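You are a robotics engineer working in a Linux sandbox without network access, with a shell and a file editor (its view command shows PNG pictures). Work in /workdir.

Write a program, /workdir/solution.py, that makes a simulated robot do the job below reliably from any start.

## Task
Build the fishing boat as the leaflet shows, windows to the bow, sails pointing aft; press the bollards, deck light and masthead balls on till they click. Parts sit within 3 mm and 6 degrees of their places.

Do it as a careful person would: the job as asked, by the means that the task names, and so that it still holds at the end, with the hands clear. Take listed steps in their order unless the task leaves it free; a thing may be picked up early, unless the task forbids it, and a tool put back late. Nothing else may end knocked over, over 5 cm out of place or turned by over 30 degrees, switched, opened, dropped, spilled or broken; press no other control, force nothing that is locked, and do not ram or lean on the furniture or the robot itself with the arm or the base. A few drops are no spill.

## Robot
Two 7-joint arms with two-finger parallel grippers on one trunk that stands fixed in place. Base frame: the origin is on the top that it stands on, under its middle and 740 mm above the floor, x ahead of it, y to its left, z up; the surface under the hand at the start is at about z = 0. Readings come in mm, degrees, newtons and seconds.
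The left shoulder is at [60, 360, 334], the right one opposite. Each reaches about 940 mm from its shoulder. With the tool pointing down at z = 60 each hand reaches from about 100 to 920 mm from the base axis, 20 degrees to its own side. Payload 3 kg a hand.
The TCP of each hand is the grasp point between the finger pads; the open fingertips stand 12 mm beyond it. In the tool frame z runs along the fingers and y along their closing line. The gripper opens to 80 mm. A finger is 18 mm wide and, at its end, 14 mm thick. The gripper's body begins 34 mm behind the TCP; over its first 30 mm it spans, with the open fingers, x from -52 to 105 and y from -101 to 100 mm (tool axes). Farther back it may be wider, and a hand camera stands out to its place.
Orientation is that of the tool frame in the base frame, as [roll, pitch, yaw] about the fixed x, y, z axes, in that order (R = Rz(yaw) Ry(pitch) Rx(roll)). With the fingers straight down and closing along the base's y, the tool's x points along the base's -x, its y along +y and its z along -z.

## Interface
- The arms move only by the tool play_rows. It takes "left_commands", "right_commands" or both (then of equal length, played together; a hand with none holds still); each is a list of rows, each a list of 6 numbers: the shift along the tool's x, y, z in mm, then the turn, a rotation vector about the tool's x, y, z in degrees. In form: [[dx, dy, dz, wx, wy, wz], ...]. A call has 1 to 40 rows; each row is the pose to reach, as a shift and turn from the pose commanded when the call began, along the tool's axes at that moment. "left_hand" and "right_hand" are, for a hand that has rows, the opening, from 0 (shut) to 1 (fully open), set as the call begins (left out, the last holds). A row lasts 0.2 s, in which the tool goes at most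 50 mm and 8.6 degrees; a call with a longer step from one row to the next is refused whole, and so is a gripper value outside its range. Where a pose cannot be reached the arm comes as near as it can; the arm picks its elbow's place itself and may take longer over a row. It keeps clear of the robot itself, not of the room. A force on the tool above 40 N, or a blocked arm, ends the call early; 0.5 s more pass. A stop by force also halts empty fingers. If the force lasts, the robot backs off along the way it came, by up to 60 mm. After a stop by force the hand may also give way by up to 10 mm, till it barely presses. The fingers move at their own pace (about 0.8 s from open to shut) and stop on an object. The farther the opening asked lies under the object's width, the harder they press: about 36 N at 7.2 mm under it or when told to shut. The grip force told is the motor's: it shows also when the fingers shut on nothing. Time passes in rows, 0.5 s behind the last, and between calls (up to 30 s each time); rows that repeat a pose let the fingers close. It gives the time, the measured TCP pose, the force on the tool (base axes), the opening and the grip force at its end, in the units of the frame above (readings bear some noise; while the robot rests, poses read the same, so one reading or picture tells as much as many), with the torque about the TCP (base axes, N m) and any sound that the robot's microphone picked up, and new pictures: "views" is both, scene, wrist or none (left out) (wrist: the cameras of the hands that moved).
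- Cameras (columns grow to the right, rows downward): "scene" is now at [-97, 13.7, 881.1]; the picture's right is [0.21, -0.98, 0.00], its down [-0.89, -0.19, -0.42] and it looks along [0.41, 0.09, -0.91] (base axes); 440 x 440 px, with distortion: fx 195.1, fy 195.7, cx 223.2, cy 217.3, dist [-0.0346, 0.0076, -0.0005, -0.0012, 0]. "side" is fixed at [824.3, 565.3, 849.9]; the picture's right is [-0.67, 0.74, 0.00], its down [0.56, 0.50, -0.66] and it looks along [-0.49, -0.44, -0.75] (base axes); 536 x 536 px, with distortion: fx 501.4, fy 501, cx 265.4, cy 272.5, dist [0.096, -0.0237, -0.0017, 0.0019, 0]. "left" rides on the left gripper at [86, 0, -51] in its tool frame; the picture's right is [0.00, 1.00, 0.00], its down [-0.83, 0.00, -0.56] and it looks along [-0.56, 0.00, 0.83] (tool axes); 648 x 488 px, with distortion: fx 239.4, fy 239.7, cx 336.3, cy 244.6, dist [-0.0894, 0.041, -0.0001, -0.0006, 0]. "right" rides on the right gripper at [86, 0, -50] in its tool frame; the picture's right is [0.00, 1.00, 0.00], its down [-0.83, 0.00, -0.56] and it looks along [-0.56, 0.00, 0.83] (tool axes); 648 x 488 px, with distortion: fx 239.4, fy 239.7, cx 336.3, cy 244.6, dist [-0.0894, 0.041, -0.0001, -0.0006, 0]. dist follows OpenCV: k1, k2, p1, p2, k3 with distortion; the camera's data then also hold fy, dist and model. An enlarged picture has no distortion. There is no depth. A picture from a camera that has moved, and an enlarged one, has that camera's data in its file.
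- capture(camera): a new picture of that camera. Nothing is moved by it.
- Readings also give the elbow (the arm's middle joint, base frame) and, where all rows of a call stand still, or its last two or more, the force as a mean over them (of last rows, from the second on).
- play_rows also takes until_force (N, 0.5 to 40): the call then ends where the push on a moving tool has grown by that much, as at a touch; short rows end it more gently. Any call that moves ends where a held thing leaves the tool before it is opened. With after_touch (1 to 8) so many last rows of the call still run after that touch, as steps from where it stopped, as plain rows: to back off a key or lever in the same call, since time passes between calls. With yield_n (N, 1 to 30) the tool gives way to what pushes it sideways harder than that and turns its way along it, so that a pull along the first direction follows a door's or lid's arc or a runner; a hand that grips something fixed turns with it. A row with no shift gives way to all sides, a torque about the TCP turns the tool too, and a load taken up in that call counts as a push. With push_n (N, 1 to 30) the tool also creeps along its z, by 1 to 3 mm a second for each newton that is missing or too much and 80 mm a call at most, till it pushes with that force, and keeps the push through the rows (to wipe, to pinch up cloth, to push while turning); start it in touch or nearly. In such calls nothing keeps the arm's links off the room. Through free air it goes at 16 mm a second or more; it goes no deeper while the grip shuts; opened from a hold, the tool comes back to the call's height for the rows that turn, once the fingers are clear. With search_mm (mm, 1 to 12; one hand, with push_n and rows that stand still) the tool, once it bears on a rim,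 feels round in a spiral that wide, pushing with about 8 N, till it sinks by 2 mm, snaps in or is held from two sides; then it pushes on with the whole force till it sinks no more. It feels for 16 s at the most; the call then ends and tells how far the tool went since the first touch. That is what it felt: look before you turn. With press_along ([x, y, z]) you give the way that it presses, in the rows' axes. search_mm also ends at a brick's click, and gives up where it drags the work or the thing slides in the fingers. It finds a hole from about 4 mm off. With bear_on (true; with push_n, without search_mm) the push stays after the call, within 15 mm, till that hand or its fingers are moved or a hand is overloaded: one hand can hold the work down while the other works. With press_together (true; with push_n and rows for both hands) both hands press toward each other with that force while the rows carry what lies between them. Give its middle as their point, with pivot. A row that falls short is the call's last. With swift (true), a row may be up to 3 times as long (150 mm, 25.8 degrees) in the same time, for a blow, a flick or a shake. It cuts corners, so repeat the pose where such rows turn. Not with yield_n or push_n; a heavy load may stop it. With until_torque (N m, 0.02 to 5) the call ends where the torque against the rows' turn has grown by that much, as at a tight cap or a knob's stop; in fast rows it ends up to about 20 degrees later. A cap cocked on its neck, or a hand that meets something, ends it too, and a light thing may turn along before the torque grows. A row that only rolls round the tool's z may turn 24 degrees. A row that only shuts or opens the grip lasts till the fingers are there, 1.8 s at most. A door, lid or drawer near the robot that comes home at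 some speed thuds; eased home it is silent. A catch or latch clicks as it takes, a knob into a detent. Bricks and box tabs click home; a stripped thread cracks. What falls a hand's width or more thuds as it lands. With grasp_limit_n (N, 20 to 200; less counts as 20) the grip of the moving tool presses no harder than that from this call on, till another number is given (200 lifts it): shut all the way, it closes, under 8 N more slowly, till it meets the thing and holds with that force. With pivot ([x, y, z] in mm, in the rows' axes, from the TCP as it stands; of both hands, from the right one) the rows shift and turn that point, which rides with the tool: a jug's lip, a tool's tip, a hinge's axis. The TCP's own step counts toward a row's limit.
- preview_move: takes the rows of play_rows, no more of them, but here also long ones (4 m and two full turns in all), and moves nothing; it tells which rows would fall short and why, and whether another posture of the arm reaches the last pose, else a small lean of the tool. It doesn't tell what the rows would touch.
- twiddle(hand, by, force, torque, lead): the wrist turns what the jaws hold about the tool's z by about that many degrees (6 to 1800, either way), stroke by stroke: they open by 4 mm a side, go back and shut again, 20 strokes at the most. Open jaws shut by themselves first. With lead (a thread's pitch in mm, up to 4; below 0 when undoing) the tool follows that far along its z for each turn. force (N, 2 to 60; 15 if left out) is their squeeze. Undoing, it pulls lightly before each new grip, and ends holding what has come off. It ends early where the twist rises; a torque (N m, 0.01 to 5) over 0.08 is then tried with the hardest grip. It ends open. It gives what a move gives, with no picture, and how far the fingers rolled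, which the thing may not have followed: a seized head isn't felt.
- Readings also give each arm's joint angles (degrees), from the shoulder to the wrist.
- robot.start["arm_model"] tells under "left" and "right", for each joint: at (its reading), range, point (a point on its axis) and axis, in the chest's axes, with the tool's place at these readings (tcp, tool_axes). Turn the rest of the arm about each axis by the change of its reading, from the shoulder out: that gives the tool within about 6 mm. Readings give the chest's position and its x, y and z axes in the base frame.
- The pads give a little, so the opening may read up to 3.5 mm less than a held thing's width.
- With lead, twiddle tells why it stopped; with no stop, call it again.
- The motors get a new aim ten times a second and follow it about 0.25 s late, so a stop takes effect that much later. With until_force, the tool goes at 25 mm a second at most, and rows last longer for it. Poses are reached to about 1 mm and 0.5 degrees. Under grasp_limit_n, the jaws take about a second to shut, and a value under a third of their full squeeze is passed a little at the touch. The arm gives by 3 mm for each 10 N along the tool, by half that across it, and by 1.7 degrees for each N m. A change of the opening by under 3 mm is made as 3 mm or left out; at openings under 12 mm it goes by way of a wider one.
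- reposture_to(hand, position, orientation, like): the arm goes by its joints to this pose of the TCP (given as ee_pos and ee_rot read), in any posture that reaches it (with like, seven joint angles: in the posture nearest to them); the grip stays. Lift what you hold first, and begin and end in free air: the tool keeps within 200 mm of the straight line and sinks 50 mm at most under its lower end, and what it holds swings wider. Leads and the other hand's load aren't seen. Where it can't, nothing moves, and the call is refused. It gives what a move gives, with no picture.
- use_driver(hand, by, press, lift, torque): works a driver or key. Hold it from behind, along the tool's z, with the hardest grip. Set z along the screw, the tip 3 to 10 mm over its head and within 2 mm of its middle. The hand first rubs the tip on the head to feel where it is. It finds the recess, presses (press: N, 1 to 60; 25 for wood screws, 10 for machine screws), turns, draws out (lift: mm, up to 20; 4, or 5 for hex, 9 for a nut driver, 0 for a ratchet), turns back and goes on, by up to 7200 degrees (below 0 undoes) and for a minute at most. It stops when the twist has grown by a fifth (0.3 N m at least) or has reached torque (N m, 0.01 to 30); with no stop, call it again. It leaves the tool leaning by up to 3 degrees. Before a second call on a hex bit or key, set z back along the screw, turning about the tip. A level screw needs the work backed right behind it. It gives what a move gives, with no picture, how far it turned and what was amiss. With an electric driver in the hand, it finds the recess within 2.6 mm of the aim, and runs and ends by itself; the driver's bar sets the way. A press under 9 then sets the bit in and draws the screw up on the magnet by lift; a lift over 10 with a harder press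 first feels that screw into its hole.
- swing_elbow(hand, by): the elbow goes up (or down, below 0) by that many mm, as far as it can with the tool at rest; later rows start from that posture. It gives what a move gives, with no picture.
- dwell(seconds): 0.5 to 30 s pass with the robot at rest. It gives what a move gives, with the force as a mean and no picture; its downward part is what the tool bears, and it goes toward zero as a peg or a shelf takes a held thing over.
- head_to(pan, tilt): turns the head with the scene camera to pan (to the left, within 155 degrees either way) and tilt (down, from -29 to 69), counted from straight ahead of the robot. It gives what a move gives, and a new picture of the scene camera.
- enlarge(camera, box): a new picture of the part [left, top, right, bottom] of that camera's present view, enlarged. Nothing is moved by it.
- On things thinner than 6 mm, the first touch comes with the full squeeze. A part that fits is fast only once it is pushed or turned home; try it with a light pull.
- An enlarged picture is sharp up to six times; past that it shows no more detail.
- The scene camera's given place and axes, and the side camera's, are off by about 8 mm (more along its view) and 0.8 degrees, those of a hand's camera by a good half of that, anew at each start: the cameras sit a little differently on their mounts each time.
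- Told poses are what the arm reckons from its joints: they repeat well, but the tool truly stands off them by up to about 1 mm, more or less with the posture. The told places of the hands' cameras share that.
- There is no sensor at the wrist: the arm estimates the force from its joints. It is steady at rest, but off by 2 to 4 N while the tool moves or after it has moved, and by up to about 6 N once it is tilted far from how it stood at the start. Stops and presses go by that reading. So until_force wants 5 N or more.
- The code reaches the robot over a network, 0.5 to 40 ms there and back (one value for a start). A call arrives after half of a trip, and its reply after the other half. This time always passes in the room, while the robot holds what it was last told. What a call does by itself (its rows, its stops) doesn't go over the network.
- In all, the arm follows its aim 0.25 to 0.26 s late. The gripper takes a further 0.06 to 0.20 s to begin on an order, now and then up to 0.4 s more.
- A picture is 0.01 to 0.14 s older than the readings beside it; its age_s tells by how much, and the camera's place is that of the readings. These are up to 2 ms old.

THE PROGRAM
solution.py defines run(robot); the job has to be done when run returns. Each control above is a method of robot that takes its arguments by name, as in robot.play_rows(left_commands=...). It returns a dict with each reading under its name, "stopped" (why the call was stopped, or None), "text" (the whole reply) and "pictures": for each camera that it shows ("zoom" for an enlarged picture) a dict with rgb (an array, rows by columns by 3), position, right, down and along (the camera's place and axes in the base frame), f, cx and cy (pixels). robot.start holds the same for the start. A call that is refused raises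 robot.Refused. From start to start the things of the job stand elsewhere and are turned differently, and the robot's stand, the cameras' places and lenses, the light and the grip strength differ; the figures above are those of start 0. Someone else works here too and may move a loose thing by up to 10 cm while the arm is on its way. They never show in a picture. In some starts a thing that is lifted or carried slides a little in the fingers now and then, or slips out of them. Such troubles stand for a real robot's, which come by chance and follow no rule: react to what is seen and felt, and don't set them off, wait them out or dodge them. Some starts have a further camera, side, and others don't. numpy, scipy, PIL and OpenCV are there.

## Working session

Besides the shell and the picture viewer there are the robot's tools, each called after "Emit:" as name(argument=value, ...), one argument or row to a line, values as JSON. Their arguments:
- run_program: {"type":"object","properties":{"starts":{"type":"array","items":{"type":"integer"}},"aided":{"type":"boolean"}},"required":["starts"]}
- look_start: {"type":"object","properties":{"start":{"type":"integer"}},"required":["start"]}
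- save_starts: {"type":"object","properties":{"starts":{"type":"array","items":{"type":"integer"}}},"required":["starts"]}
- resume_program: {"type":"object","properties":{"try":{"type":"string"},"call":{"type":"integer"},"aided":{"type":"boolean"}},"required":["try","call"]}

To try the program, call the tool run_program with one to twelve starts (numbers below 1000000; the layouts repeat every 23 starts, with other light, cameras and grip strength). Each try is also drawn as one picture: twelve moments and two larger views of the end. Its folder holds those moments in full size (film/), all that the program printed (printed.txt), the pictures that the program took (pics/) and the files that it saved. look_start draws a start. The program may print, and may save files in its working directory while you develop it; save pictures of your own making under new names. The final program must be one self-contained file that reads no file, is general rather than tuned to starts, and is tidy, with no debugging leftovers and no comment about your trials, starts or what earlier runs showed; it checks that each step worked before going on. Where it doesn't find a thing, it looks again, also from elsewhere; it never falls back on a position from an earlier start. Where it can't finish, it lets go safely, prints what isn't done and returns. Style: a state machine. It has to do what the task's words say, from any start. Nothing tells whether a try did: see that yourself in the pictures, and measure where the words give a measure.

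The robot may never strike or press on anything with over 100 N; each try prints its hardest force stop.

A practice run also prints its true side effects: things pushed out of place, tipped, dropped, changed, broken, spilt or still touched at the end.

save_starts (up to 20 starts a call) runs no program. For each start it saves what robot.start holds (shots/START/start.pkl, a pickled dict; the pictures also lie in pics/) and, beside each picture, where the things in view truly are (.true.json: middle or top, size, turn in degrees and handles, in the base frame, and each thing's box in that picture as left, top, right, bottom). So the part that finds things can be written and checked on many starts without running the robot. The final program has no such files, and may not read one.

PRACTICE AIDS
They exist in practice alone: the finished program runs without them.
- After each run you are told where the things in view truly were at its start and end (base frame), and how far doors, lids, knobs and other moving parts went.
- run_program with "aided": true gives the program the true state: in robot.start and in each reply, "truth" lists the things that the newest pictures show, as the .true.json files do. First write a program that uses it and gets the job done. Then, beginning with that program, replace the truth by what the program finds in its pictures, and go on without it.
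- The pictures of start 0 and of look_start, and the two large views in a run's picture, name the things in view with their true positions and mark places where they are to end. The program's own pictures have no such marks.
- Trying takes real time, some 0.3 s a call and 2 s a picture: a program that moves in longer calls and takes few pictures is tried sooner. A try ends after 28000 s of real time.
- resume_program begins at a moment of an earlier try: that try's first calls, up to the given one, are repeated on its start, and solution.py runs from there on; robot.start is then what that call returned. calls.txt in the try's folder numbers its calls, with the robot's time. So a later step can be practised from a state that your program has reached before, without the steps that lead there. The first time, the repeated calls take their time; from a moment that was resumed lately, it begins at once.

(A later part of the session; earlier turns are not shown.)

```bash
cd /workdir && ls shots/22 shots/22/pics 2>/dev/null | head; cat dev/p2.py | head -40; python3 - <<'E'
import json,numpy as np
for l in open('/workdir/runs/031_start68/snaps.jsonl'):
    d=json.loads(l)
    print(d['call'],{k[:12]:np.round(np.array(v[0])[:2,3]).astype(int).tolist() for k,v in d['things'].items() if v[1] is None}, np.degrees(np.arctan2(d['things']['hull'][0][1][0],d['things']['hull'][0][0][0]))); break
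E
bash dev/seg.sh 31_68 84 98 "rows" | cut -c1-120
```

```text
shots/22:
pics
start.pkl

shots/22/pics:
000_left.json
000_left.png
000_left.true.json
000_right.json
000_right.png
import sys; A=sys.argv[1:]; sys.argv=['x']; exec(open('/workdir/dev/replay.py').read().split("if __name__")[0])
import io
LOG=io.StringIO()
class R: n=0; t=0; f=None
REC=R
def load(n):
    d=json.loads(open(rundir(n)+'/snaps.jsonl').readline())
    b=Builder(Fake(n)); restore(b.world,d); W=b.world
    if int(n.split('_')[0])<13: W.table[:,1]=W.table[:,1]
    for h in b.hands.values(): W.postures[h.arm]=np.array(d['hands'][h.name]['q']); W.openings[h.arm]=80
    b.scout.bare[:]=True
    return b
def routes(b,T):
    W=b.world; part=T.part
    h=b.hands[T.pick.arm]; o=W.other(h.arm)
    r0=find_route(W,o,T.idle,b.hands[o].spheres()); W.postures[o]=T.idle
    W.openings[h.arm]=T.hold['opening']
    r1=find_route(W,h.arm,T.pick.posture,h.spheres())
    W.postures[h.arm]=T.pick.posture; h.load=part; h.grip=T.hold['grip']; part.parent=None; h.stand(shifted(T.pick.pose,APPROACH*UP)); W.openings[h.arm]=T.hold['width']
    r2=find_route(W,h.arm,T.place.posture,h.spheres(),[part]); h.load=None
    W.postures[h.arm]=T.place.posture
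    return ' '.join('NOROUTE' if x is None else str(len(x)) for x in (r0,r1,r2))
def offline(n,only=None):
    b=load(n); W=b.world; tries=0; t00=time.time()
    if only: b.cramped={}
    else:
        for _ in range(2):
            st=b.survey(); _print(n,'cramped',[s.name for s in STEPS if W.parts[s] in b.cramped],'%.0fs'%(time.time()-t00),flush=True)
            if st is State.PLAN: break
            rs=[b.planner.rim_grip(a,b.planner.idles(a)[0]) for a in W.arms]; _print(n,'SLIDE',b.slide,[r and round(r.cost,1) for r in rs]); W.hull.put(shifted(W.hull.pose,b.slide))
    while b.todo:
        t0=time.time(); T=None
        if not only or only in b.step.name:
            T=b.next_transfer()
            dt=time.time()-t0; t0=time.time()
            msg=routes(b,T)+' %.1fs'%(time.time()-t0) if T else ''
            if VERB or not T or T.targets.aside or 'NOR' in msg or T.cost>19 or dt>25: _print(n,b.step.name[:14].ljust(14),tr(T) if VERB else tr(T).split(' q ')[0],'%.1fs'%dt,msg,flush=True)
        if T and T.targets.aside and tries<6: T.part.put(T.targets.poses[T.place.index]); b.cramped.pop(T.part,None); tries+=1; continue
        s=b.step
        if T is None and (not only or only in s.name) and s not in b.put_off: b.put_off.add(s); continue
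98 {'hull': [171, -38], 'rack': [427, 251], 'leaflet': [550, -43], 'winch drum': [367, -12], 'port bollard': [397, -116], 'starboard bo': [390, -329], 'orange fish ': [531, -366], 'teal fish lo': [461, -295], 'deckhouse': [253, -377], 'smokestack': [314, -500], 'wheelhouse': [102, -561], 'cabin roof': [422, -418], 'deck light': [240, -542], 'red side lam': [307, -108], 'green side l': [380, 32], 'mast collar': [131, 208], 'fore masthea': [159, -310], 'aft masthead': [220, 284]} -73.68300136405324
[89] l rows1 [0. 0 0. 0 0. 0.] left_hand=0.85 -> [176.4, -98.7, 150.6] F [0.8, -0.2, 0] w 67.9 0
[91] l rows15 [0 -0.3 75. 0 0. 0 ] uf=10 -> [176.4, -98.7, 75.5] F [1.7, -0.9, -0.4] w 67.9 0.1
[92] l rows1 [0. 0 0. 0 0. 0.] left_hand=0 -> [176.1, -98.8, 75.4] F [2.5, -3.0, -0.4] w 53.8 39.8
[93] l rows14 [-38.4 -11.1 0 0. 0 0. ] uf=20 -> [177.1, -60.2, 75.4] F [1.0, -5.3, 0.1] w 53.8 40.1
[94] l rows1 [0. 0 0. 0 0. 0.] left_hand=0.85 -> [176.9, -58.8, 76.1] F [0.8, -0.2, 0.2] w 67.9 0.1
[95] l rows7 [ 0.3 0.1 -74.7 0 0. 0 ] -> [177.4, -58.6, 150.2] F [0.4, 0.3, -0.2] w 67.9 0
```

```bash
cd /workdir && ls shots/22/pics | tr '\n' ' '; python3 - <<'E'
import cv2
im=cv2.imread('/workdir/shots/22/pics/000_scene.png'); h,w=im.shape[:2]; print(h,w)
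c=im[int(.3*h):int(.75*h),int(.3*w):int(.95*w)]; cv2.imwrite('/workdir/v/a.png',cv2.resize(c,None,fx=3,fy=3,interpolation=cv2.INTER_CUBIC))
E
```

```text
000_left.json 000_left.png 000_left.true.json 000_right.json 000_right.png 000_right.true.json 000_scene.json 000_scene.png 000_scene.true.json 000_side.json 000_side.png 000_side.true.json 440 440
```

View /workdir/v/a.png

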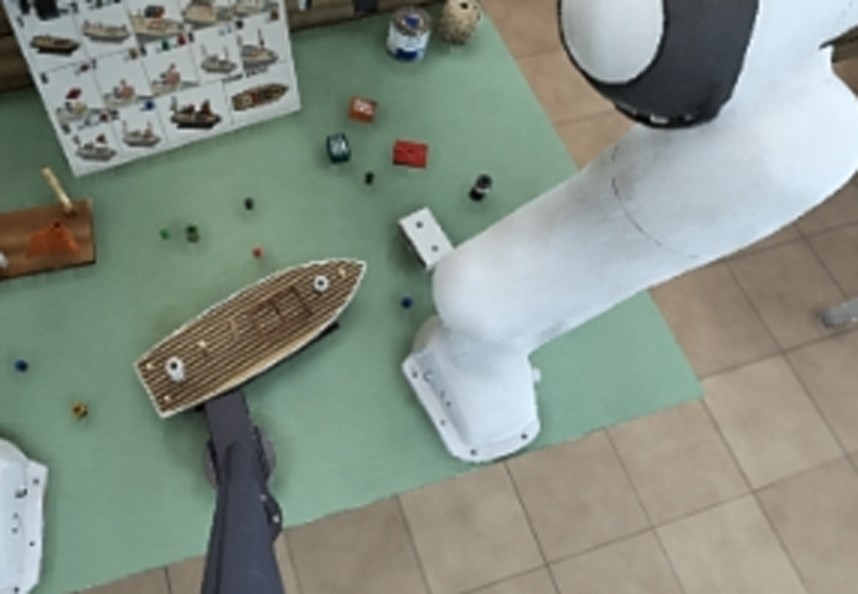

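```bash
cd /workdir && cat > dev/k3.py <<'E'
exec(open('/workdir/dev/p2.py').read().split("def routes")[0])
b=load(A[0]); W=b.world; P=b.planner; part=next(p for s,p in W.parts.items() if s.name==A[1]); bare=b.scout.cells[b.scout.bare]
others={o:(frame(-1000*UP),None) for o in W.parts.values() if o is not part}
H=W.hull.pose
with W.supposing(others):
    for name,pose in (('as is',H),('gone',shifted(H,-1000*UP)),('turn+15',H@frame(yaw=15)),('turn+25',H@frame(yaw=25))):
        with W.supposing({W.hull:(pose,None)}):
            t0=time.time(); T=P.transfer(part,P.free_spots(part,bare),P.rough_picks(part))
            _print(name,tr(T)[:190],'%.0fs'%(time.time()-t0))
            if T: _print('   hand room',P.hand_room(T.hold['tool'][None],APPROACH,T.hold['opening'],lean=ROUGH_LEAN),'tool z',T.hold['tool'][:3,2].round(2).tolist(),'y',T.hold['tool'][:3,1].round(2).tolist())
E
python3 dev/k3.py 31_68 "fore masthead ball"; grep -h "would meet the robot" runs/0[23]*/log.txt | wc -l; ls dev
```

```text
76
_all.py
c1.py
c2.py
c3.py
c4.py
c5.py
cal0.py
cal0_right.npy
cases.pkl
cases2.pkl
cl.py
col.pkl
crates.pkl
d1.py
data.py
data_20_0.pkl
data_20_2.pkl
data_20_9.pkl
dry.py
dry2.py
ed.py
ev.py
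fz.py
g_fing.py
g_hull.py
g_out.py
g_parts.py
g_parts2.py
geo.py
grips.py
k1.py
k2.py
k3.py
lib.py
lint.py
m1.py
m2.py
mg.py
mkev.py
near.py
off.py
opt.py
p1.py
p2.py
p3.py
p4.py
p5.py
p6.py
p7.py
pic.py
pole.py
pr.py
pr2.py
pr3.py
pr4.py
probe.pkl
probe.py
prof.py
prof2.py
q1.py
q10.py
q11.py
q2.py
q3.py
q4.py
q5.py
q6.py
q7.py
q8.py
q9.py
r1.py
r2.py
r3.py
r4.py
r5.py
ref.py
replay.py
seg.sh
slides.py
stops.py
t.py
t1.py
t2.py
t3.py
t4.py
t5.py
t6.py
t7.py
t8.py
t_cal.py
t_crate.py
t_fit2.py
t_furn.py
t_hull.py
t_meet.py
t_mg.py
t_mg2.py
t_plan2d.py
t_probe.py
t_seat.py
t_self.py
t_self2.py
t_table.py
t_tip.py
t_touch.py
t_tri.py
tail.py
tf.py
tg.py
tt.py
x1.py
x2.py
x3.py
x4.py
x5.py
x6.py
x7.py
x_lib.py[ WARN:0@0.369] global loadsave.cpp:275 findDecoder imread_('/workdir/shots/68/pics/000_scene.png'): can't open/read file: check file path/integrity
Traceback (most recent call last):
  File "/workdir/dev/k3.py", line 2, in <module>
    b=load(A[0]); W=b.world; P=b.planner; part=next(p for s,p in W.parts.items() if s.name==A[1]); bare=b.scout.cells[b.scout.bare]
  File "<string>", line 8, in load
  File "<string>", line 32, in __init__
  File "<string>", line 26, in with_pics
TypeError: 'NoneType' object is not subscriptable
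```

```bash
cd /workdir && sed -n 1,45p dev/replay.py; sed -n 1,12p dev/ref.py | cut -c1-220
```

```text
import sys,pickle,glob
sys.path.insert(0,'/workdir')
import build, cv2
from mont import mont
exec(compile(build.text(['/workdir/dev/tail.py']),'/workdir/dev/_all.py','exec')); open('/workdir/dev/_all.py','w').write(build.text(['/workdir/dev/tail.py']))
exec('def draw'+open('/workdir/dev/lib.py').read().split('def draw')[1])
def rundir(n):
    a,b=(str(n).split('_')+['*'])[:2]
    return glob.glob(f'/workdir/runs/{int(a):03d}_start{b}')[0]
@functools.cache
def picmap(n):
    files=sorted((f for f in glob.glob(rundir(n)+'/pics/*.png')),key=lambda f:int(f.split('/')[-1].split('_')[0]))
    first=[f for f in files if f.split('/')[-1].startswith('000_')]; files=[f for f in files if f not in first]
    ks=[c[0] for c in calls_of(n)[1:] if isinstance(c[3],dict) and c[3]['pictures']]
    return dict(zip(ks[::-1],files[::-1])) if len(files)>=len(ks) else dict(zip(ks,files))
def calls_of(n):
    f=open(rundir(n)+'/calls.pkl','rb'); out=[]
    while True:
        try: out.append(pickle.load(f))
        except EOFError: return out
def first_pic(n,c):
    import os
    f=f'{rundir(n)}/pics/000_{c}.png'
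    return f if os.path.exists(f) else f'/workdir/shots/{rundir(n).split("start")[-1]}/pics/000_{c}.png'
def with_pics(n,k,r):
    r=dict(r); r['pictures']={c:dict(p,rgb=cv2.imread(picmap(n)[k] if k else first_pic(n,c))[:,:,::-1].copy()) for c,p in r['pictures'].items()}; return r
class End(BaseException): pass
class Fake:
    offline=1
    class Refused(Exception): pass
    def __init__(s,n,upto=10**9):
        s.run=n; s.c=calls_of(n); s.i=0; s.start=with_pics(n,0,s.c[0][3]); s.upto=upto
    def __getattr__(s,name):
        def call(**k):
            s.i+=1
            if s.i>=len(s.c) or s.c[s.i][0]>s.upto: raise End('end of record')
            n,nm,kk,r=s.c[s.i]
            if nm!=name: raise End(f'diverged at {n}: {name} instead of {nm}')
            if isinstance(r,str): raise s.Refused(r)
            return with_pics(s.run,n,r)
        return call
def replay(n,upto=10**9):
    try: run(Fake(n,upto))
    except End as e: print(e)
    return B
import sys; A=sys.argv[1:]; sys.argv=['x']; exec(open('/workdir/dev/replay.py').read().split("if __name__")[0])
rows=[]
for d in sorted(glob.glob('/workdir/runs/*/calls.pkl')):
    n=d.split('/')[-2].replace('_start','_')
    if int(n.split('_')[0])<int(A[0]): continue
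    C=calls_of(n)
    if 'arm_model' not in C[0][3]: continue
    W=World(C[0][3]); last=C[0][3]
    for k,name,kw,r in C[1:]:
        if name=='reposture_to':
            arm=[a for a in W.arms if a.name==kw['hand']][0]; o=W.other(arm)
            q0=np.array(last[arm.name+'_joint angles']); q1=np.array(kw['like']); qo=np.array(last[o.name+'_joint angles'])
```

```bash
cd /workdir && python3 - <<'E'
import sys; sys.path.insert(0,'dev'); from ed import *
s=open('dev/replay.py').read()
s=s.replace('''f'/workdir/shots/{rundir(n).split("start")[-1]}/pics/000_{c}.png\'''','''f'/workdir/shots/{int(rundir(n).split("start")[-1])%23}/pics/000_{c if c!="side" else "scene"}.png\'''')
open('dev/replay.py','w').write(s)
E
python3 dev/k3.py 31_68 "fore masthead ball"; head -c 1500 dev/t_meet.py
```

```text
as is ASIDE fore masthead ball right cost 30.0 (pick 26.6 place 2.7) w15/80 grip [ 7.   0.  15.2][2, -27, 3, -6, 0, 5] tilt 48 slant 48/48 q [ 31.  -1.   4. 170. -14.  60.  -4.] -> [ 25.  22.  -4. 3s
   hand room [0.6] tool z [-0.46, -0.59, -0.66] y [-0.79, 0.62, 0.0]
gone ASIDE fore masthead ball right cost 26.8 (pick 22.9 place 3.2) w15/57 grip [ 5.5  0.  17.9][0, -15, 0, -1, 0, 1] tilt 54 slant 54/54 q [ 28.   2.   6. 166.  -9.  65.  -2.] -> [ 33.  20.  -2. 2s
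   hand room [2.1] tool z [-0.58, -0.56, -0.59] y [-0.69, 0.72, -0.0]
turn+15 ASIDE fore masthead ball right cost 27.3 (pick 22.9 place 3.6) w15/58 grip [ 5.3  0.  17.7][0, -16, 0, 1, 0, 0] tilt 54 slant 54/54 q [ 30.   2.   5. 167. -10.  65.  -2.] -> [ 35.  26.  -5.  2s
   hand room [1.1] tool z [-0.56, -0.58, -0.59] y [-0.72, 0.7, -0.01]
turn+25 ASIDE fore masthead ball right cost 27.2 (pick 22.9 place 3.6) w15/57 grip [ 5.5  0.  17.9][0, -15, 0, -1, 0, 1] tilt 54 slant 54/54 q [ 28.   2.   6. 166.  -9.  65.  -2.] -> [  4.  19.   3. 2s
   hand room [2.1] tool z [-0.58, -0.56, -0.59] y [-0.69, 0.72, -0.0]
import sys,glob; A=sys.argv[1:]; sys.argv=['x']; exec(open('/workdir/dev/replay.py').read().split("if __name__")[0])
def nm(s): return f'L{s["link"]}' if s['link']<6 else 'finger' if s['jaw'] else 'cam' if s['at'][0]>30 else 'conn' if s['at'][0]<-30 else 'palmlow' if s['radius']==8 else 'palm' if s['at'][2]>-100 else 'flange'
for run in A:
    C=calls_of(run); st=C[0][3]; arms={n:Arm(n,st) for n in('left','right')}; seen=set()
    for n,name,k,r in C[1:]:
        if name!='play_rows' or not isinstance(r,dict): continue
        h='left' if 'left_commands' in k else 'right'; a=arms[h]; o=arms['left' if h=='right' else 'right']
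        S=a.opened(r[h+'_grip_width']); S=S[S['link']>2]; c=a.centres(np.array(r[h+'_joint angles']),S)[0]; out={}
        for cn,(x,y) in (('own',a.shoulder[:2]),('oth',o.shoulder[:2]),('pole',(0,0))):
            g=np.hypot(c[:,0]-x,c[:,1]-y)-S['radius']
            for s,gg,p in zip(S,g,c):
                if gg<(60 if cn=='pole' else 112) and p[2]<(500 if cn=='pole' else 300) and gg<out.get((cn,nm(s)),(999,))[0]: out[cn,nm(s)]=(gg,p[2],np.degrees(np.arctan2(p[1]-y,p[0]-x)))
        meet='would meet' in r['text']; key=(meet,*np.round(np.array(r[h+'_ee_pos'])/3))
        low=any(v[0]<104 and v[1]<150 for kk,v in out.items() if kk[0]!='pole')
        if (meet or low) and key not in seen:
            seen.add(key); print(run,n,'MEET '+r['text'].split('would meet')[1][:12] if meet else 'ok',' '.join('%s.%s %.0f z%.0f a%.0f;'%(*kk,*v) for kk,v in out.items(
```

```bash
cd /workdir && cat > dev/k4.py <<'E'
# model room at the poses where the robot stopped for its own body
exec(open('/workdir/dev/ev.py').read())
def nm(s): return f'L{s["link"]}' if s['link']<6 else 'finger' if s['jaw'] else 'cam' if s['at'][0]>80 else 'brk' if s['at'][0]>30 else 'conn' if s['at'][0]<-30 else 'palmlow' if s['radius']==8 else 'palm' if s['at'][2]>-100 else 'flange'
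for run in runs(*A):
    try: C=calls_of(run)
    except Exception: continue
    st=C[0][3]; W=World(st); seen=set()
    for n,name,k,r in C[1:]:
        if name!='play_rows' or not isinstance(r,dict) or 'would meet' not in r['text']: continue
        h='left' if 'left_commands' in k else 'right'; a=next(a for a in W.arms if a.name==h); o=W.other(a)
        key=tuple(np.round(np.array(r[h+'_ee_pos'])/3))
        if key in seen: continue
        seen.add(key)
        S=a.opened(r[h+'_grip_width']); S=S[S['link']>2]; q=np.array(r[h+'_joint angles']); c=a.centres(q,S)[0]; x,y,z=c.T; out=[]
        for j,(rx,ry,rad,lo,hi) in enumerate(W.body):
            g=np.sqrt((x-rx)**2+(y-ry)**2+(z-np.clip(z,lo,hi))**2)-rad-S['radius']-S['berth']; i=g.argmin(); out.append((round(g[i],1),f'rod{(j-1)%4 if j else "P"}{"" if not j else "RL"[(j-1)//4]} {nm(S[i])} r{np.hypot(x-rx,y-ry)[i]:.0f} z{z[i]:.0f} a{np.degrees(np.arctan2(y-ry,x-rx))[i]:.0f}'))
        _print(run,n,h[0],r['text'].split('would meet')[1][5:16],'q4 %.0f'%q[3],[f'{g} {t}' for g,t in sorted(out)[:2]])
E
python3 dev/k4.py 24 25 26 27 28 29 30 31 | cut -c1-130 | tail -42
```

```text
29_9 468 l robot's bod q4 168 ['-0.3 rod0L finger r105 z40 a13', '6.1 rod2L cam r119 z142 a-3']
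29_9 476 l robot's bod q4 167 ['0.6 rod0L finger r105 z37 a13', '6.8 rod2L cam r120 z140 a-2']
29_9 484 l robot's bod q4 167 ['0.8 rod0L finger r106 z39 a12', '7.1 rod2L cam r120 z142 a-2']
31_61 619 r robot's bod q4 114 ['4.0 rod0L finger r110 z41 a-46', '15.7 rod2L conn r123 z110 a-29']
31_64 623 r robot's bod q4 66 ['9.3 rod0L cam r122 z124 a11', '9.6 rod2L cam r122 z124 a11']
31_68 635 r robot's bod q4 167 ['1.4 rod0R finger r108 z44 a39', '4.9 rod2R cam r118 z145 a16']
31_68 644 r robot's bod q4 167 ['1.1 rod0R finger r109 z47 a39', '9.4 rod2R cam r122 z148 a14']
31_68 653 r robot's bod q4 166 ['3.5 rod0R finger r109 z39 a34', '5.2 rod2R cam r118 z141 a13']
31_68 663 r robot's bod q4 167 ['3.7 rod0R finger r109 z40 a38', '5.8 rod2R cam r119 z142 a14']
31_68 676 l robot's bod q4 92 ['3.2 rod2R cam r116 z137 a14', '6.0 rod0R finger r110 z35 a35']
31_68 684 l robot's bod q4 97 ['3.6 rod0R finger r110 z42 a39', '7.7 rod2R cam r121 z143 a14']
31_68 697 r robot's bod q4 165 ['3.6 rod0R finger r109 z39 a39', '4.4 rod2R cam r117 z141 a15']
31_68 707 r robot's bod q4 169 ['0.2 rod0R finger r109 z53 a39', '9.6 rod2R cam r122 z154 a14']
31_68 716 r robot's bod q4 167 ['0.5 rod0R finger r109 z49 a39', '8.8 rod2R cam r121 z151 a16']
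31_68 722 r robot's bod q4 168 ['-1.3 rod0R finger r109 z59 a39', '11.9 rod2R cam r123 z161 a16']
```

```bash
cd /workdir && cat dev/t_probe.py | cut -c1-200 | head -50; python3 - <<'E'
import pickle
d=pickle.load(open('/workdir/dev/probe.pkl','rb')); print(type(d),len(d)); print(str(d[0])[:600])
E
ls runs/*/probe* runs/*/*.npy 2>/dev/null | head; grep -n "def distance" -A16 src/b_shapes.py; grep -n "^def \|    def " src/a_geometry.py src/b_shapes.py | sed -E 's/^src\/[a-z_.]+:[0-9]+: *//' | tr '\n' ' '
```

```text
import sys,glob,re; A=sys.argv[1:]; sys.argv=['x']; exec(open('/workdir/dev/replay.py').read().split("if __name__")[0])
D=pickle.load(open('/workdir/dev/probe.pkl','rb')); st=with_pics('23_9',0,calls_of('23_9')[0][3]); W=World(st); arms={a.name:a for a in W.arms}
PR=[]
for d in D:
    m=re.search(r'\(row (\d+): the arm would meet (the robot|the other)[^;]*; short by ([\d.]+)',d['text'])
    a=arms[d['arm']]
    if m and int(m[1])<=9: continue
    if m:
        k=int(m[1])-1; u=unit(d['poses'][8][:3,3]-d['poses'][9][:3,3]); P=shifted(d['poses'][k],(float(m[3])-0.8)*u); why=m[2][4:]
    else: k=39; P=d['poses'][39]; why='free'
    q=a.follow(d['qs'][8+max(k-11,0)//4],P[None])[0]
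    PR.append(dict(d,P=P,q=q,why=why,k=k,a=a))
def gaps(p):
    a=p['a']; S=a.opened(p['op']); S=S[S['link']>2]; c=a.centres(p['q'],S)[0]; col=p['col']
    return S,c,np.hypot(c[:,0]-col[0],c[:,1]-col[1])-S['radius']
if __name__=='__main__':
    import matplotlib
<class 'list'> 960
{'arm': 'right', 'col': (60, 360, 70), 'op': 79.9, 'poses': array([[[-9.80322388e-01, -1.97000691e-01,  1.25993213e-02,
          2.42677988e+02],
        [-1.96612777e-01,  9.80112231e-01,  2.68966783e-02,
          2.44150300e+02],
        [-1.76474131e-02,  2.38902283e-02, -9.99558816e-01,
          2.43392533e+02],
        [ 0.00000000e+00,  0.00000000e+00,  0.00000000e+00,
          1.00000000e+00]],

       [[-9.90392575e-01, -1.34769231e-01,  3.09806554e-02,
          2.35255976e+02],
        [-1.33122769e-01,  9.89828413e-01,  5.01800858e-02,
          2.38700600e+02],
        [-3.7428
runs/016_start0/probe.pkl
runs/017_start11/probe.pkl
runs/019_start11/probe.pkl
runs/025_start9/probe.pkl
121:    def distance(self, points):
122-        """From each point to the surface; beyond the grid, somewhat less."""
123-        inside = np.clip(points, self.low - FIELD_MARGIN, self.high + FIELD_MARGIN)
124-        cells = (inside - self.low + FIELD_MARGIN) / self.grain
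125-        within = self.grain * ndimage.map_coordinates(self._field, cells.T, order=1, mode="nearest")
126-        beyond = np.abs(points - inside)
127-        return np.sqrt(within ** 2 + np.sum(beyond * (beyond + 2 * FIELD_MARGIN), 1))
128-
129-
130-@dataclass
131-class Beads:
132-    """Spheres that stand in for an arm where it hides things."""
133-
134-    centres: np.ndarray
135-    radii: np.ndarray
136-
137-    def hides(self, eye, points, margin=0.0):
def frame(xyz=(0, 0, 0), yaw=0.0, rotation=None): def spin(degrees): def spin_of(rotation): def nudge(six): def nudges(sixes): def six_of(pose): def shifted(pose, by): def raised(poses, heights, lean=0.0): def inverse(pose): def carry(pose, points): def unit(vectors): def wrap(degrees, period=360.0): def yaw_of(pose): def lean_of(pose): def gap(a, b): def angle(a, b): def grid(*axes): def span(reach, step): def circle(radius, z, x=0.0, y=0.0, count=32): def rectangle(length, width, z, x=0.0, y=0.0): def lathe(profile, x=0.0, y=0.0): def block(length, width, bottom, top, x=0.0, y=0.0): def prism(polygon, bottom, top): def plate(polygon, near, far): def __init__(self, solids=(), marks=(), plain=(), step=1.0, grain=2.5): def _add_solid(self, rings): def outline(self, eye): def hides(self, eye, points, margin=-0.15): def surface(self, spacing): def _field(self): def distance(self, points): def hides(self, eye, points, margin=0.0): def screened(eye, points, screens, margin=0.0): 
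```

```bash
cd /workdir && cat > dev/k5.py <<'E'
exec(open('/workdir/dev/t_probe.py').read().split("def gaps")[0])
import collections
def nm(s): return f'L{s["link"]}' if s['link']<6 else 'finger' if s['jaw'] else 'cam' if s['at'][0]>80 else 'brk' if s['at'][0]>30 else 'conn' if s['at'][0]<-30 else 'palmlow' if s['radius']==8 else 'palm' if s['at'][2]>-100 else 'flange'
B_=[dict(P=p['P'],q=p['q'],a=p['a'],op=p['op'],why=p['why']) for p in PR if p['col'][0]>10]
for run in '29_9 31_61 31_64 31_68'.split():
    for n,name,k,r in calls_of(run)[1:]:
        if name=='play_rows' and isinstance(r,dict) and 'would meet' in r['text']:
            h='left' if 'left_commands' in k else 'right'; q=np.array(r[h+'_joint angles']); B_.append(dict(P=arms[h].tool(q),q=q,a=arms[h],op=r[h+'_grip_width'],why='run'))
def rooms(p):
    a=p['a']; S=a.opened(p['op']); S=S[S['link']>2]; c=a.centres(p['q'],S)[0]; x,y,z=c.T; best=(999,)
    for j,(rx,ry,rad,lo,hi) in enumerate(W.body[1:]):
        g=np.sqrt((x-rx)**2+(y-ry)**2+(z-np.clip(z,lo,hi))**2)-rad-S['radius']-S['berth']; i=g.argmin(); best=min(best,(g[i],nm(S[i]),z[i]))
    return best
if __name__=='__main__':
    R_=collections.defaultdict(list)
    for p in B_:
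        g,n,z=rooms(p); p['n']=n; p['z']=z; p['g']=g
        if p['why'] in('robot','run'): R_[n,int(z//60)*60].append(g)
    for k in sorted(R_): _print(k,len(R_[k]),np.percentile(R_[k],[0,15,50,85,100]).round(0))
    pickle.dump([{k:v for k,v in p.items() if k!='a'} for p in B_],open('/workdir/dev/bound.pkl','wb'))
E
python3 dev/k5.py
```

```text
('L4', 180) 19 [-66. -58. -21.  -9.  -2.]
('L4', 240) 14 [-43. -36. -21.  -6.  -6.]
('L5', 180) 1 [-2. -2. -2. -2. -2.]
('cam', 60) 55 [-6. -2.  1.  4.  6.]
('cam', 120) 29 [-14.  -0.   2.   5.  10.]
('cam', 180) 3 [-9. -8. -6. -1.  1.]
('conn', 60) 42 [-10.  -7.  -4.  -3.   2.]
('conn', 120) 4 [-10.  -7.  -1.   3.   5.]
('finger', 0) 19 [-1. -0.  1.  4.  4.]
('finger', 60) 10 [-4. -3. -2.  1.  2.]
('flange', 120) 3 [5. 5. 5. 7. 7.]
('palm', 0) 2 [-4. -3. -2. -1. -1.]
('palm', 60) 9 [-8. -5. -2.  5.  6.]
('palm', 120) 2 [6. 6. 7. 7. 7.]
('palmlow', 0) 15 [-7. -6. -4. -2.  2.]
('palmlow', 60) 62 [-12.  -7.  -5.  -3.   4.]
('palmlow', 120) 15 [-9. -4.  0.  3.  3.]
```

```bash
cd /workdir && cat > dev/k6.py <<'E'
import pickle,numpy as np,collections
from scipy.optimize import least_squares
from scipy.spatial.transform import Rotation as Ro
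D=[p for p in pickle.load(open('/workdir/dev/bound.pkl','rb')) if p['why'] in('robot','run') and p['n'][0]!='L' and p['z']<165 and p['n']!='flange']
P=np.array([p['P'] for p in D]); P[:,0,3]-=60; P[:,1,3]-=360*np.sign(P[:,1,3]); op=np.array([p['op'] for p in D])
az,el=np.meshgrid(np.radians(np.arange(-180,180,4)),np.radians(np.arange(-10,50,4))); U=np.stack([np.cos(az)*np.cos(el),np.sin(az)*np.cos(el),np.sin(el)],-1).reshape(-1,3)
V=-np.einsum('ui,nij->nuj',U,P[:,:3,:3]); T=P[:,:3,3]@U.T; hz=np.hypot(U[:,0],U[:,1])
C=Ro.from_euler('y',-34,degrees=True).as_matrix(); VC=np.abs(V@C); VA=np.abs(V)
names='c0 r0 z1 c1 r1 r2 bw bx bz cx cz ca cb cc fx fz px py pz pr kx kz ka kb kc m'.split()
x0=np.array([-20,92,60,-20,92,57,94,-120,20, 87,-55,21,21,12, 9,12, 18,100,-34,3, -40,-55,12,15,18,30.])
def parts(x):
    g=dict(zip(names,x))
    h=np.max([g['c0']*U[:,0]+g['r0']*hz,g['c1']*U[:,0]+g['r1']*hz+g['z1']*U[:,2],g['r2']*hz+140*U[:,2],g['bx']*U[:,0]+g['bw']*np.abs(U[:,1])+g['bz']*U[:,2]],0)
    sup=dict(cam=V@[g['cx'],0,g['cz']]+VC@[g['ca'],g['cb'],g['cc']],
      finger=np.maximum(VA[...,0]*g['fx']+VA[...,1]*(op[:,None]/2+14)+V[...,2]*g['fz'],VA[...,0]*10.5+VA[...,1]*(op[:,None]/2+26)-V[...,2]*23),
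      palm=np.maximum(VA@[g['px']-g['pr'],g['py']-g['pr'],0]+V[...,2]*(g['pz']-g['pr'])+g['pr'],VA[...,1]*80-V[...,2]*90+22),
      conn=V@[g['kx'],0,g['kz']]+VA@[g['ka'],g['kb'],g['kc']])
    return {k:(T-s-h).max(1)-g['m'] for k,s in sup.items()}
sd=np.full(len(x0),10.); sd[names.index('m')]=.5; sd[names.index('fx')]=sd[names.index('fz')]=1
r=least_squares(lambda x:np.r_[np.min(list(parts(x).values()),0),(x-x0)/sd],x0,loss='soft_l1',max_nfev=25,diff_step=1e-2)
print(dict(zip(names,r.x.round(1).tolist()))); Q=parts(r.x); M=np.array(list(Q.values())); 
for i,k in enumerate(Q): e=M.min(0)[M.argmin(0)==i]; print(k,len(e),np.percentile(e,[0,5,15,50,85,95,100]).round(1))
print([(list(Q)[M[:,i].argmin()],round(M[:,i].min(),1)) for i,p in enumerate(D) if p['why']=='run'].__repr__().replace('np.float64',''))
E
time python3 dev/k6.py
```

```text
{'c0': -10.0, 'r0': 78.4, 'z1': 55.6, 'c1': 0.2, 'r1': 82.6, 'r2': 81.2, 'bw': 63.3, 'bx': -130.7, 'bz': 18.9, 'cx': 78.1, 'cz': -77.4, 'ca': 26.1, 'cb': 8.8, 'cc': 5.9, 'fx': 2.3, 'fz': 10.6, 'px': 12.8, 'py': 95.0, 'pz': -41.3, 'pr': 4.1, 'kx': -37.4, 'kz': -76.0, 'ka': 8.3, 'kb': 15.5, 'kc': 27.4, 'm': 26.7}
cam 81 [-5.7 -3.5 -2.  -0.1  1.6  2.7 13.9]
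finger 38 [-10.2  -3.2  -2.3  -0.5   2.6   3.7   4.1]
palm 96 [-7.8 -3.2 -2.2 -0.   1.9  3.2  5. ]
conn 47 [-2.6 -1.5 -0.9 -0.1  1.1  1.4  1.7]
[('finger', (-1.5)), ('finger', (-1.0)), ('finger', (-0.5)), ('finger', (3.3)), ('cam', (-0.4)), ('finger', (1.7)), ('finger', (1.9)), ('finger', (3.2)), ('finger', (3.7)), ('cam', (4.1)), ('finger', (3.7)), ('finger', (3.2)), ('finger', (1.5)), ('finger', (1.5)), ('finger', (0.5))]
real	0m20.815s
user	0m17.493s
sys	0m3.607s
```

```bash
cd /workdir && cat > dev/x8.py <<'E'
OPT['stop']=None
def _search(b):
    G['STATE']='test'
    mid=carry(b.world.hull.pose,DECK*UP)
    for hand in list(b.hands.values())[::-1]:
        for side in ((-1,0.3),(0.1,-1),(0.1,1)):
            for d in (180,380):
                try:
                    if b.go_and_look(mid,d,[hand],slants=(30,20),side=side,skip=[b.world.hull]): b.scout.wide(hand)
                except Trouble as e: say('BLOCKED',e)
    return State.DONE
Builder.search=_search
ATTEMPTS=5
E
python3 build.py dev/tail.py dev/x8.py && sed -n 1,245p src/c_vision.py | sed -n '/^class Sight/,$p'
```

```text
class Sight:
    """The visible edge points of a shape in one view. `relative` is the shape's pose in the camera's axes."""

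    def __init__(self, view, shape, relative, limit=1200):
        eye = inverse(relative)[:3, 3]
        chosen = shape.outline(eye)
        seen = carry(relative, shape.points[chosen])
        chosen = chosen[(seen[:, 2] > 20) & view.within(view.pixels(seen), 4)]
        chosen = chosen[::1 + len(chosen) // limit]
        chosen = chosen[~shape.hides(eye, shape.points[chosen])]
        placed = carry(view.pose @ relative, shape.points[chosen])
        self.view = view
        self.chosen = chosen[~screened(view.eye, placed, view.robot + view.screens, 0.4)]
        self.points = shape.points[self.chosen]
        self.pixels = self.at(relative)
        along = unit(view.pixels(carry(relative, self.points + 0.1 * shape.tangents[self.chosen])) - self.pixels)
        self.normals = along[:, ::-1] * [1, -1]

    def at(self, relative):
        return self.view.pixels(carry(relative, self.points))

    def edges(self, width):
        """For each point: how far along its normal the best edge lies, and how clear that edge is (0 to 1)."""
        offsets = span(width + 1, 0.5)
        probes = self.pixels[:, None] + offsets[:, None] * self.normals[:, None]
        strength = self.view.contrast(probes, self.normals, 1.0)
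        left, mid, right = strength[:, :-2], strength[:, 1:-1], strength[:, 2:]
        clear = mid ** 2 / (mid ** 2 + FAINT_EDGE ** 2) * ((mid > left) & (mid >= right))
        best = np.argmax(clear * np.sqrt(np.sqrt(mid)) * np.exp(-(offsets[1:-1] / width) ** 2), 1)
        left, mid, right, clear = (a[np.arange(len(best)), best] for a in (left, mid, right, clear))
        between = np.clip(0.25 * (left - right) / np.minimum(left - 2 * mid + right, -1e-9), -0.5, 0.5)
        return offsets[1:-1][best] + between, clear


def sweep(view, shape, colours, poses, reach, allowed=None):
    """Slides each pose over the table to where its silhouette has the colours and its surroundings have not.

    allowed(points) tells which points count. Returns (score, pose) for each, the best first; 1 is a perfect match.
    """
    cell = min(shape.radius / 22, (shape.high - shape.low).min() / 6)
    middle = carry(poses[0], shape.middle)

    def cast(points):
        """Along the rays to the level of the middle, in cells from it."""
        rays = points.reshape(-1, 3) - view.eye
        return (view.eye + rays * (middle[2] - view.eye[2]) / np.minimum(rays[:, 2:], -1) - middle)[:, :2] / cell

    half = min(int(max(np.abs(cast(carry(pose, shape.corners))).max() for pose in poses)) + 6, 120)
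    far = math.ceil(reach / cell)
    steps = span(half + far, 1) * cell
    points = middle + grid(steps, steps, [0.0])
    coloured = view.sample(view.mask(*colours), points) & (allowed(points) if allowed else True)
    coloured[coloured] = view.shows(points[coloured], view.screens)
    image = coloured.reshape(len(steps), -1)
    found = []
    for pose in poses:
        inside = np.zeros((2 * half + 1, 2 * half + 1), np.uint8)
        for rings in shape.solids:
            corners = np.round(8 * (cast(carry(pose, rings))[:, ::-1] + half)).astype(np.int32)
            cv2.fillConvexPoly(inside, cv2.convexHull(corners), 1, shift=3)
        around = cv2.dilate(inside, cv2.getStructuringElement(cv2.MORPH_ELLIPSE, (9, 9))) - inside
        template = inside / max(inside.sum(), 1) - around / max(around.sum(), 1)
        scores = cv2.matchTemplate(image.astype(np.float32), template.astype(np.float32), cv2.TM_CCORR)
        best = np.array(np.unravel_index(scores.argmax(), scores.shape))
        found.append((float(scores.max()), shifted(pose, [*((best - far) * cell), 0])))
    return sorted(found, key=lambda match: -match[0])


def search(view, shape, poses, shifts, odds=1.0):
    """The pose, out of `poses` each moved by each of `shifts`, whose edges match the picture best.

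    odds: by how much to weigh the match of each pose (rows) and shift (columns).
    """
    scores, to_camera = np.zeros((len(poses), len(shifts))), inverse(view.pose)
    for k, pose in enumerate(poses):
        sight = Sight(view, shape, to_camera @ pose, 400)
        if len(sight.points) >= 10:
            probes = view.pixels(carry(to_camera @ pose, sight.points)[:, None] + shifts @ to_camera[:3, :3].T)
            strength = view.contrast(probes, sight.normals, 2.0)
            scores[k] = (strength / (strength + 3 * FAINT_EDGE)).sum(0) / (len(sight.points) + 10)
    best, shift = np.unravel_index(np.argmax((scores + 1e-6) * odds), scores.shape)
    return shifted(poses[best], shifts[shift]) if scores.any() else poses[len(poses) // 2]


def fit(pairs, relatives, spread, widths=(8, 5, 3, 2, 2), start=None):
    """Adjusts parameters until shapes lie on the pictures' edges.

    pairs: (view, shape); relatives(x): each shape's pose in its camera's axes; spread: how far from zero each
    parameter is expected. Returns the parameters and the share of edge points that were found in place.
    """
    spread = np.asarray(spread, float)
    x = np.zeros(len(spread)) if start is None else np.array(start, float)
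    share = 0.0
    for width in widths:
        sights = [Sight(view, shape, relative) for (view, shape), relative in zip(pairs, relatives(x))]
        used = [k for k, sight in enumerate(sights) if len(sight.points)]
        if sum(len(sight.points) for sight in sights) < 12:
            return x, 0.0
        offset, clear = (np.concatenate(c) for c in zip(*(sights[k].edges(width) for k in used)))

        def moved(y):
            poses = relatives(y)
            return np.concatenate([np.sum((sights[k].at(poses[k]) - sights[k].pixels) * sights[k].normals, 1)
                                   for k in used])

        slope = np.stack([moved(x + step) / 0.01 for step in 0.01 * np.eye(len(x))], 1)
        change = np.zeros(len(x))
        for _ in range(5):
            miss = offset - slope @ change
            weight = 0.05 * clear / (1 + (miss / (0.4 * width)) ** 2) ** 2
            change = np.linalg.solve((slope.T * weight) @ slope + np.diag(spread ** -2),
                                     (slope.T * weight) @ offset - x / spread ** 2)
        x = x + change
        share = float(np.mean((np.abs(offset - slope @ change) < 1.3) * clear))
    return x, share


def refine(views, shape, pose, spread, widths=(8, 5, 3, 2, 2), about=(0, 0, 0)):
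    """Fits a shape's pose to the views; spread: shift along, and turn about, the base axes at `about`."""
    pivot = frame(carry(pose, about))

    def moved(x):
        return pivot @ nudge(x) @ inverse(pivot) @ pose

    x, share = fit([(view, shape) for view in views],
                   lambda y: [inverse(view.pose) @ moved(y) for view in views],
                   np.maximum(spread, 1e-3), widths)
    return moved(x), share
```

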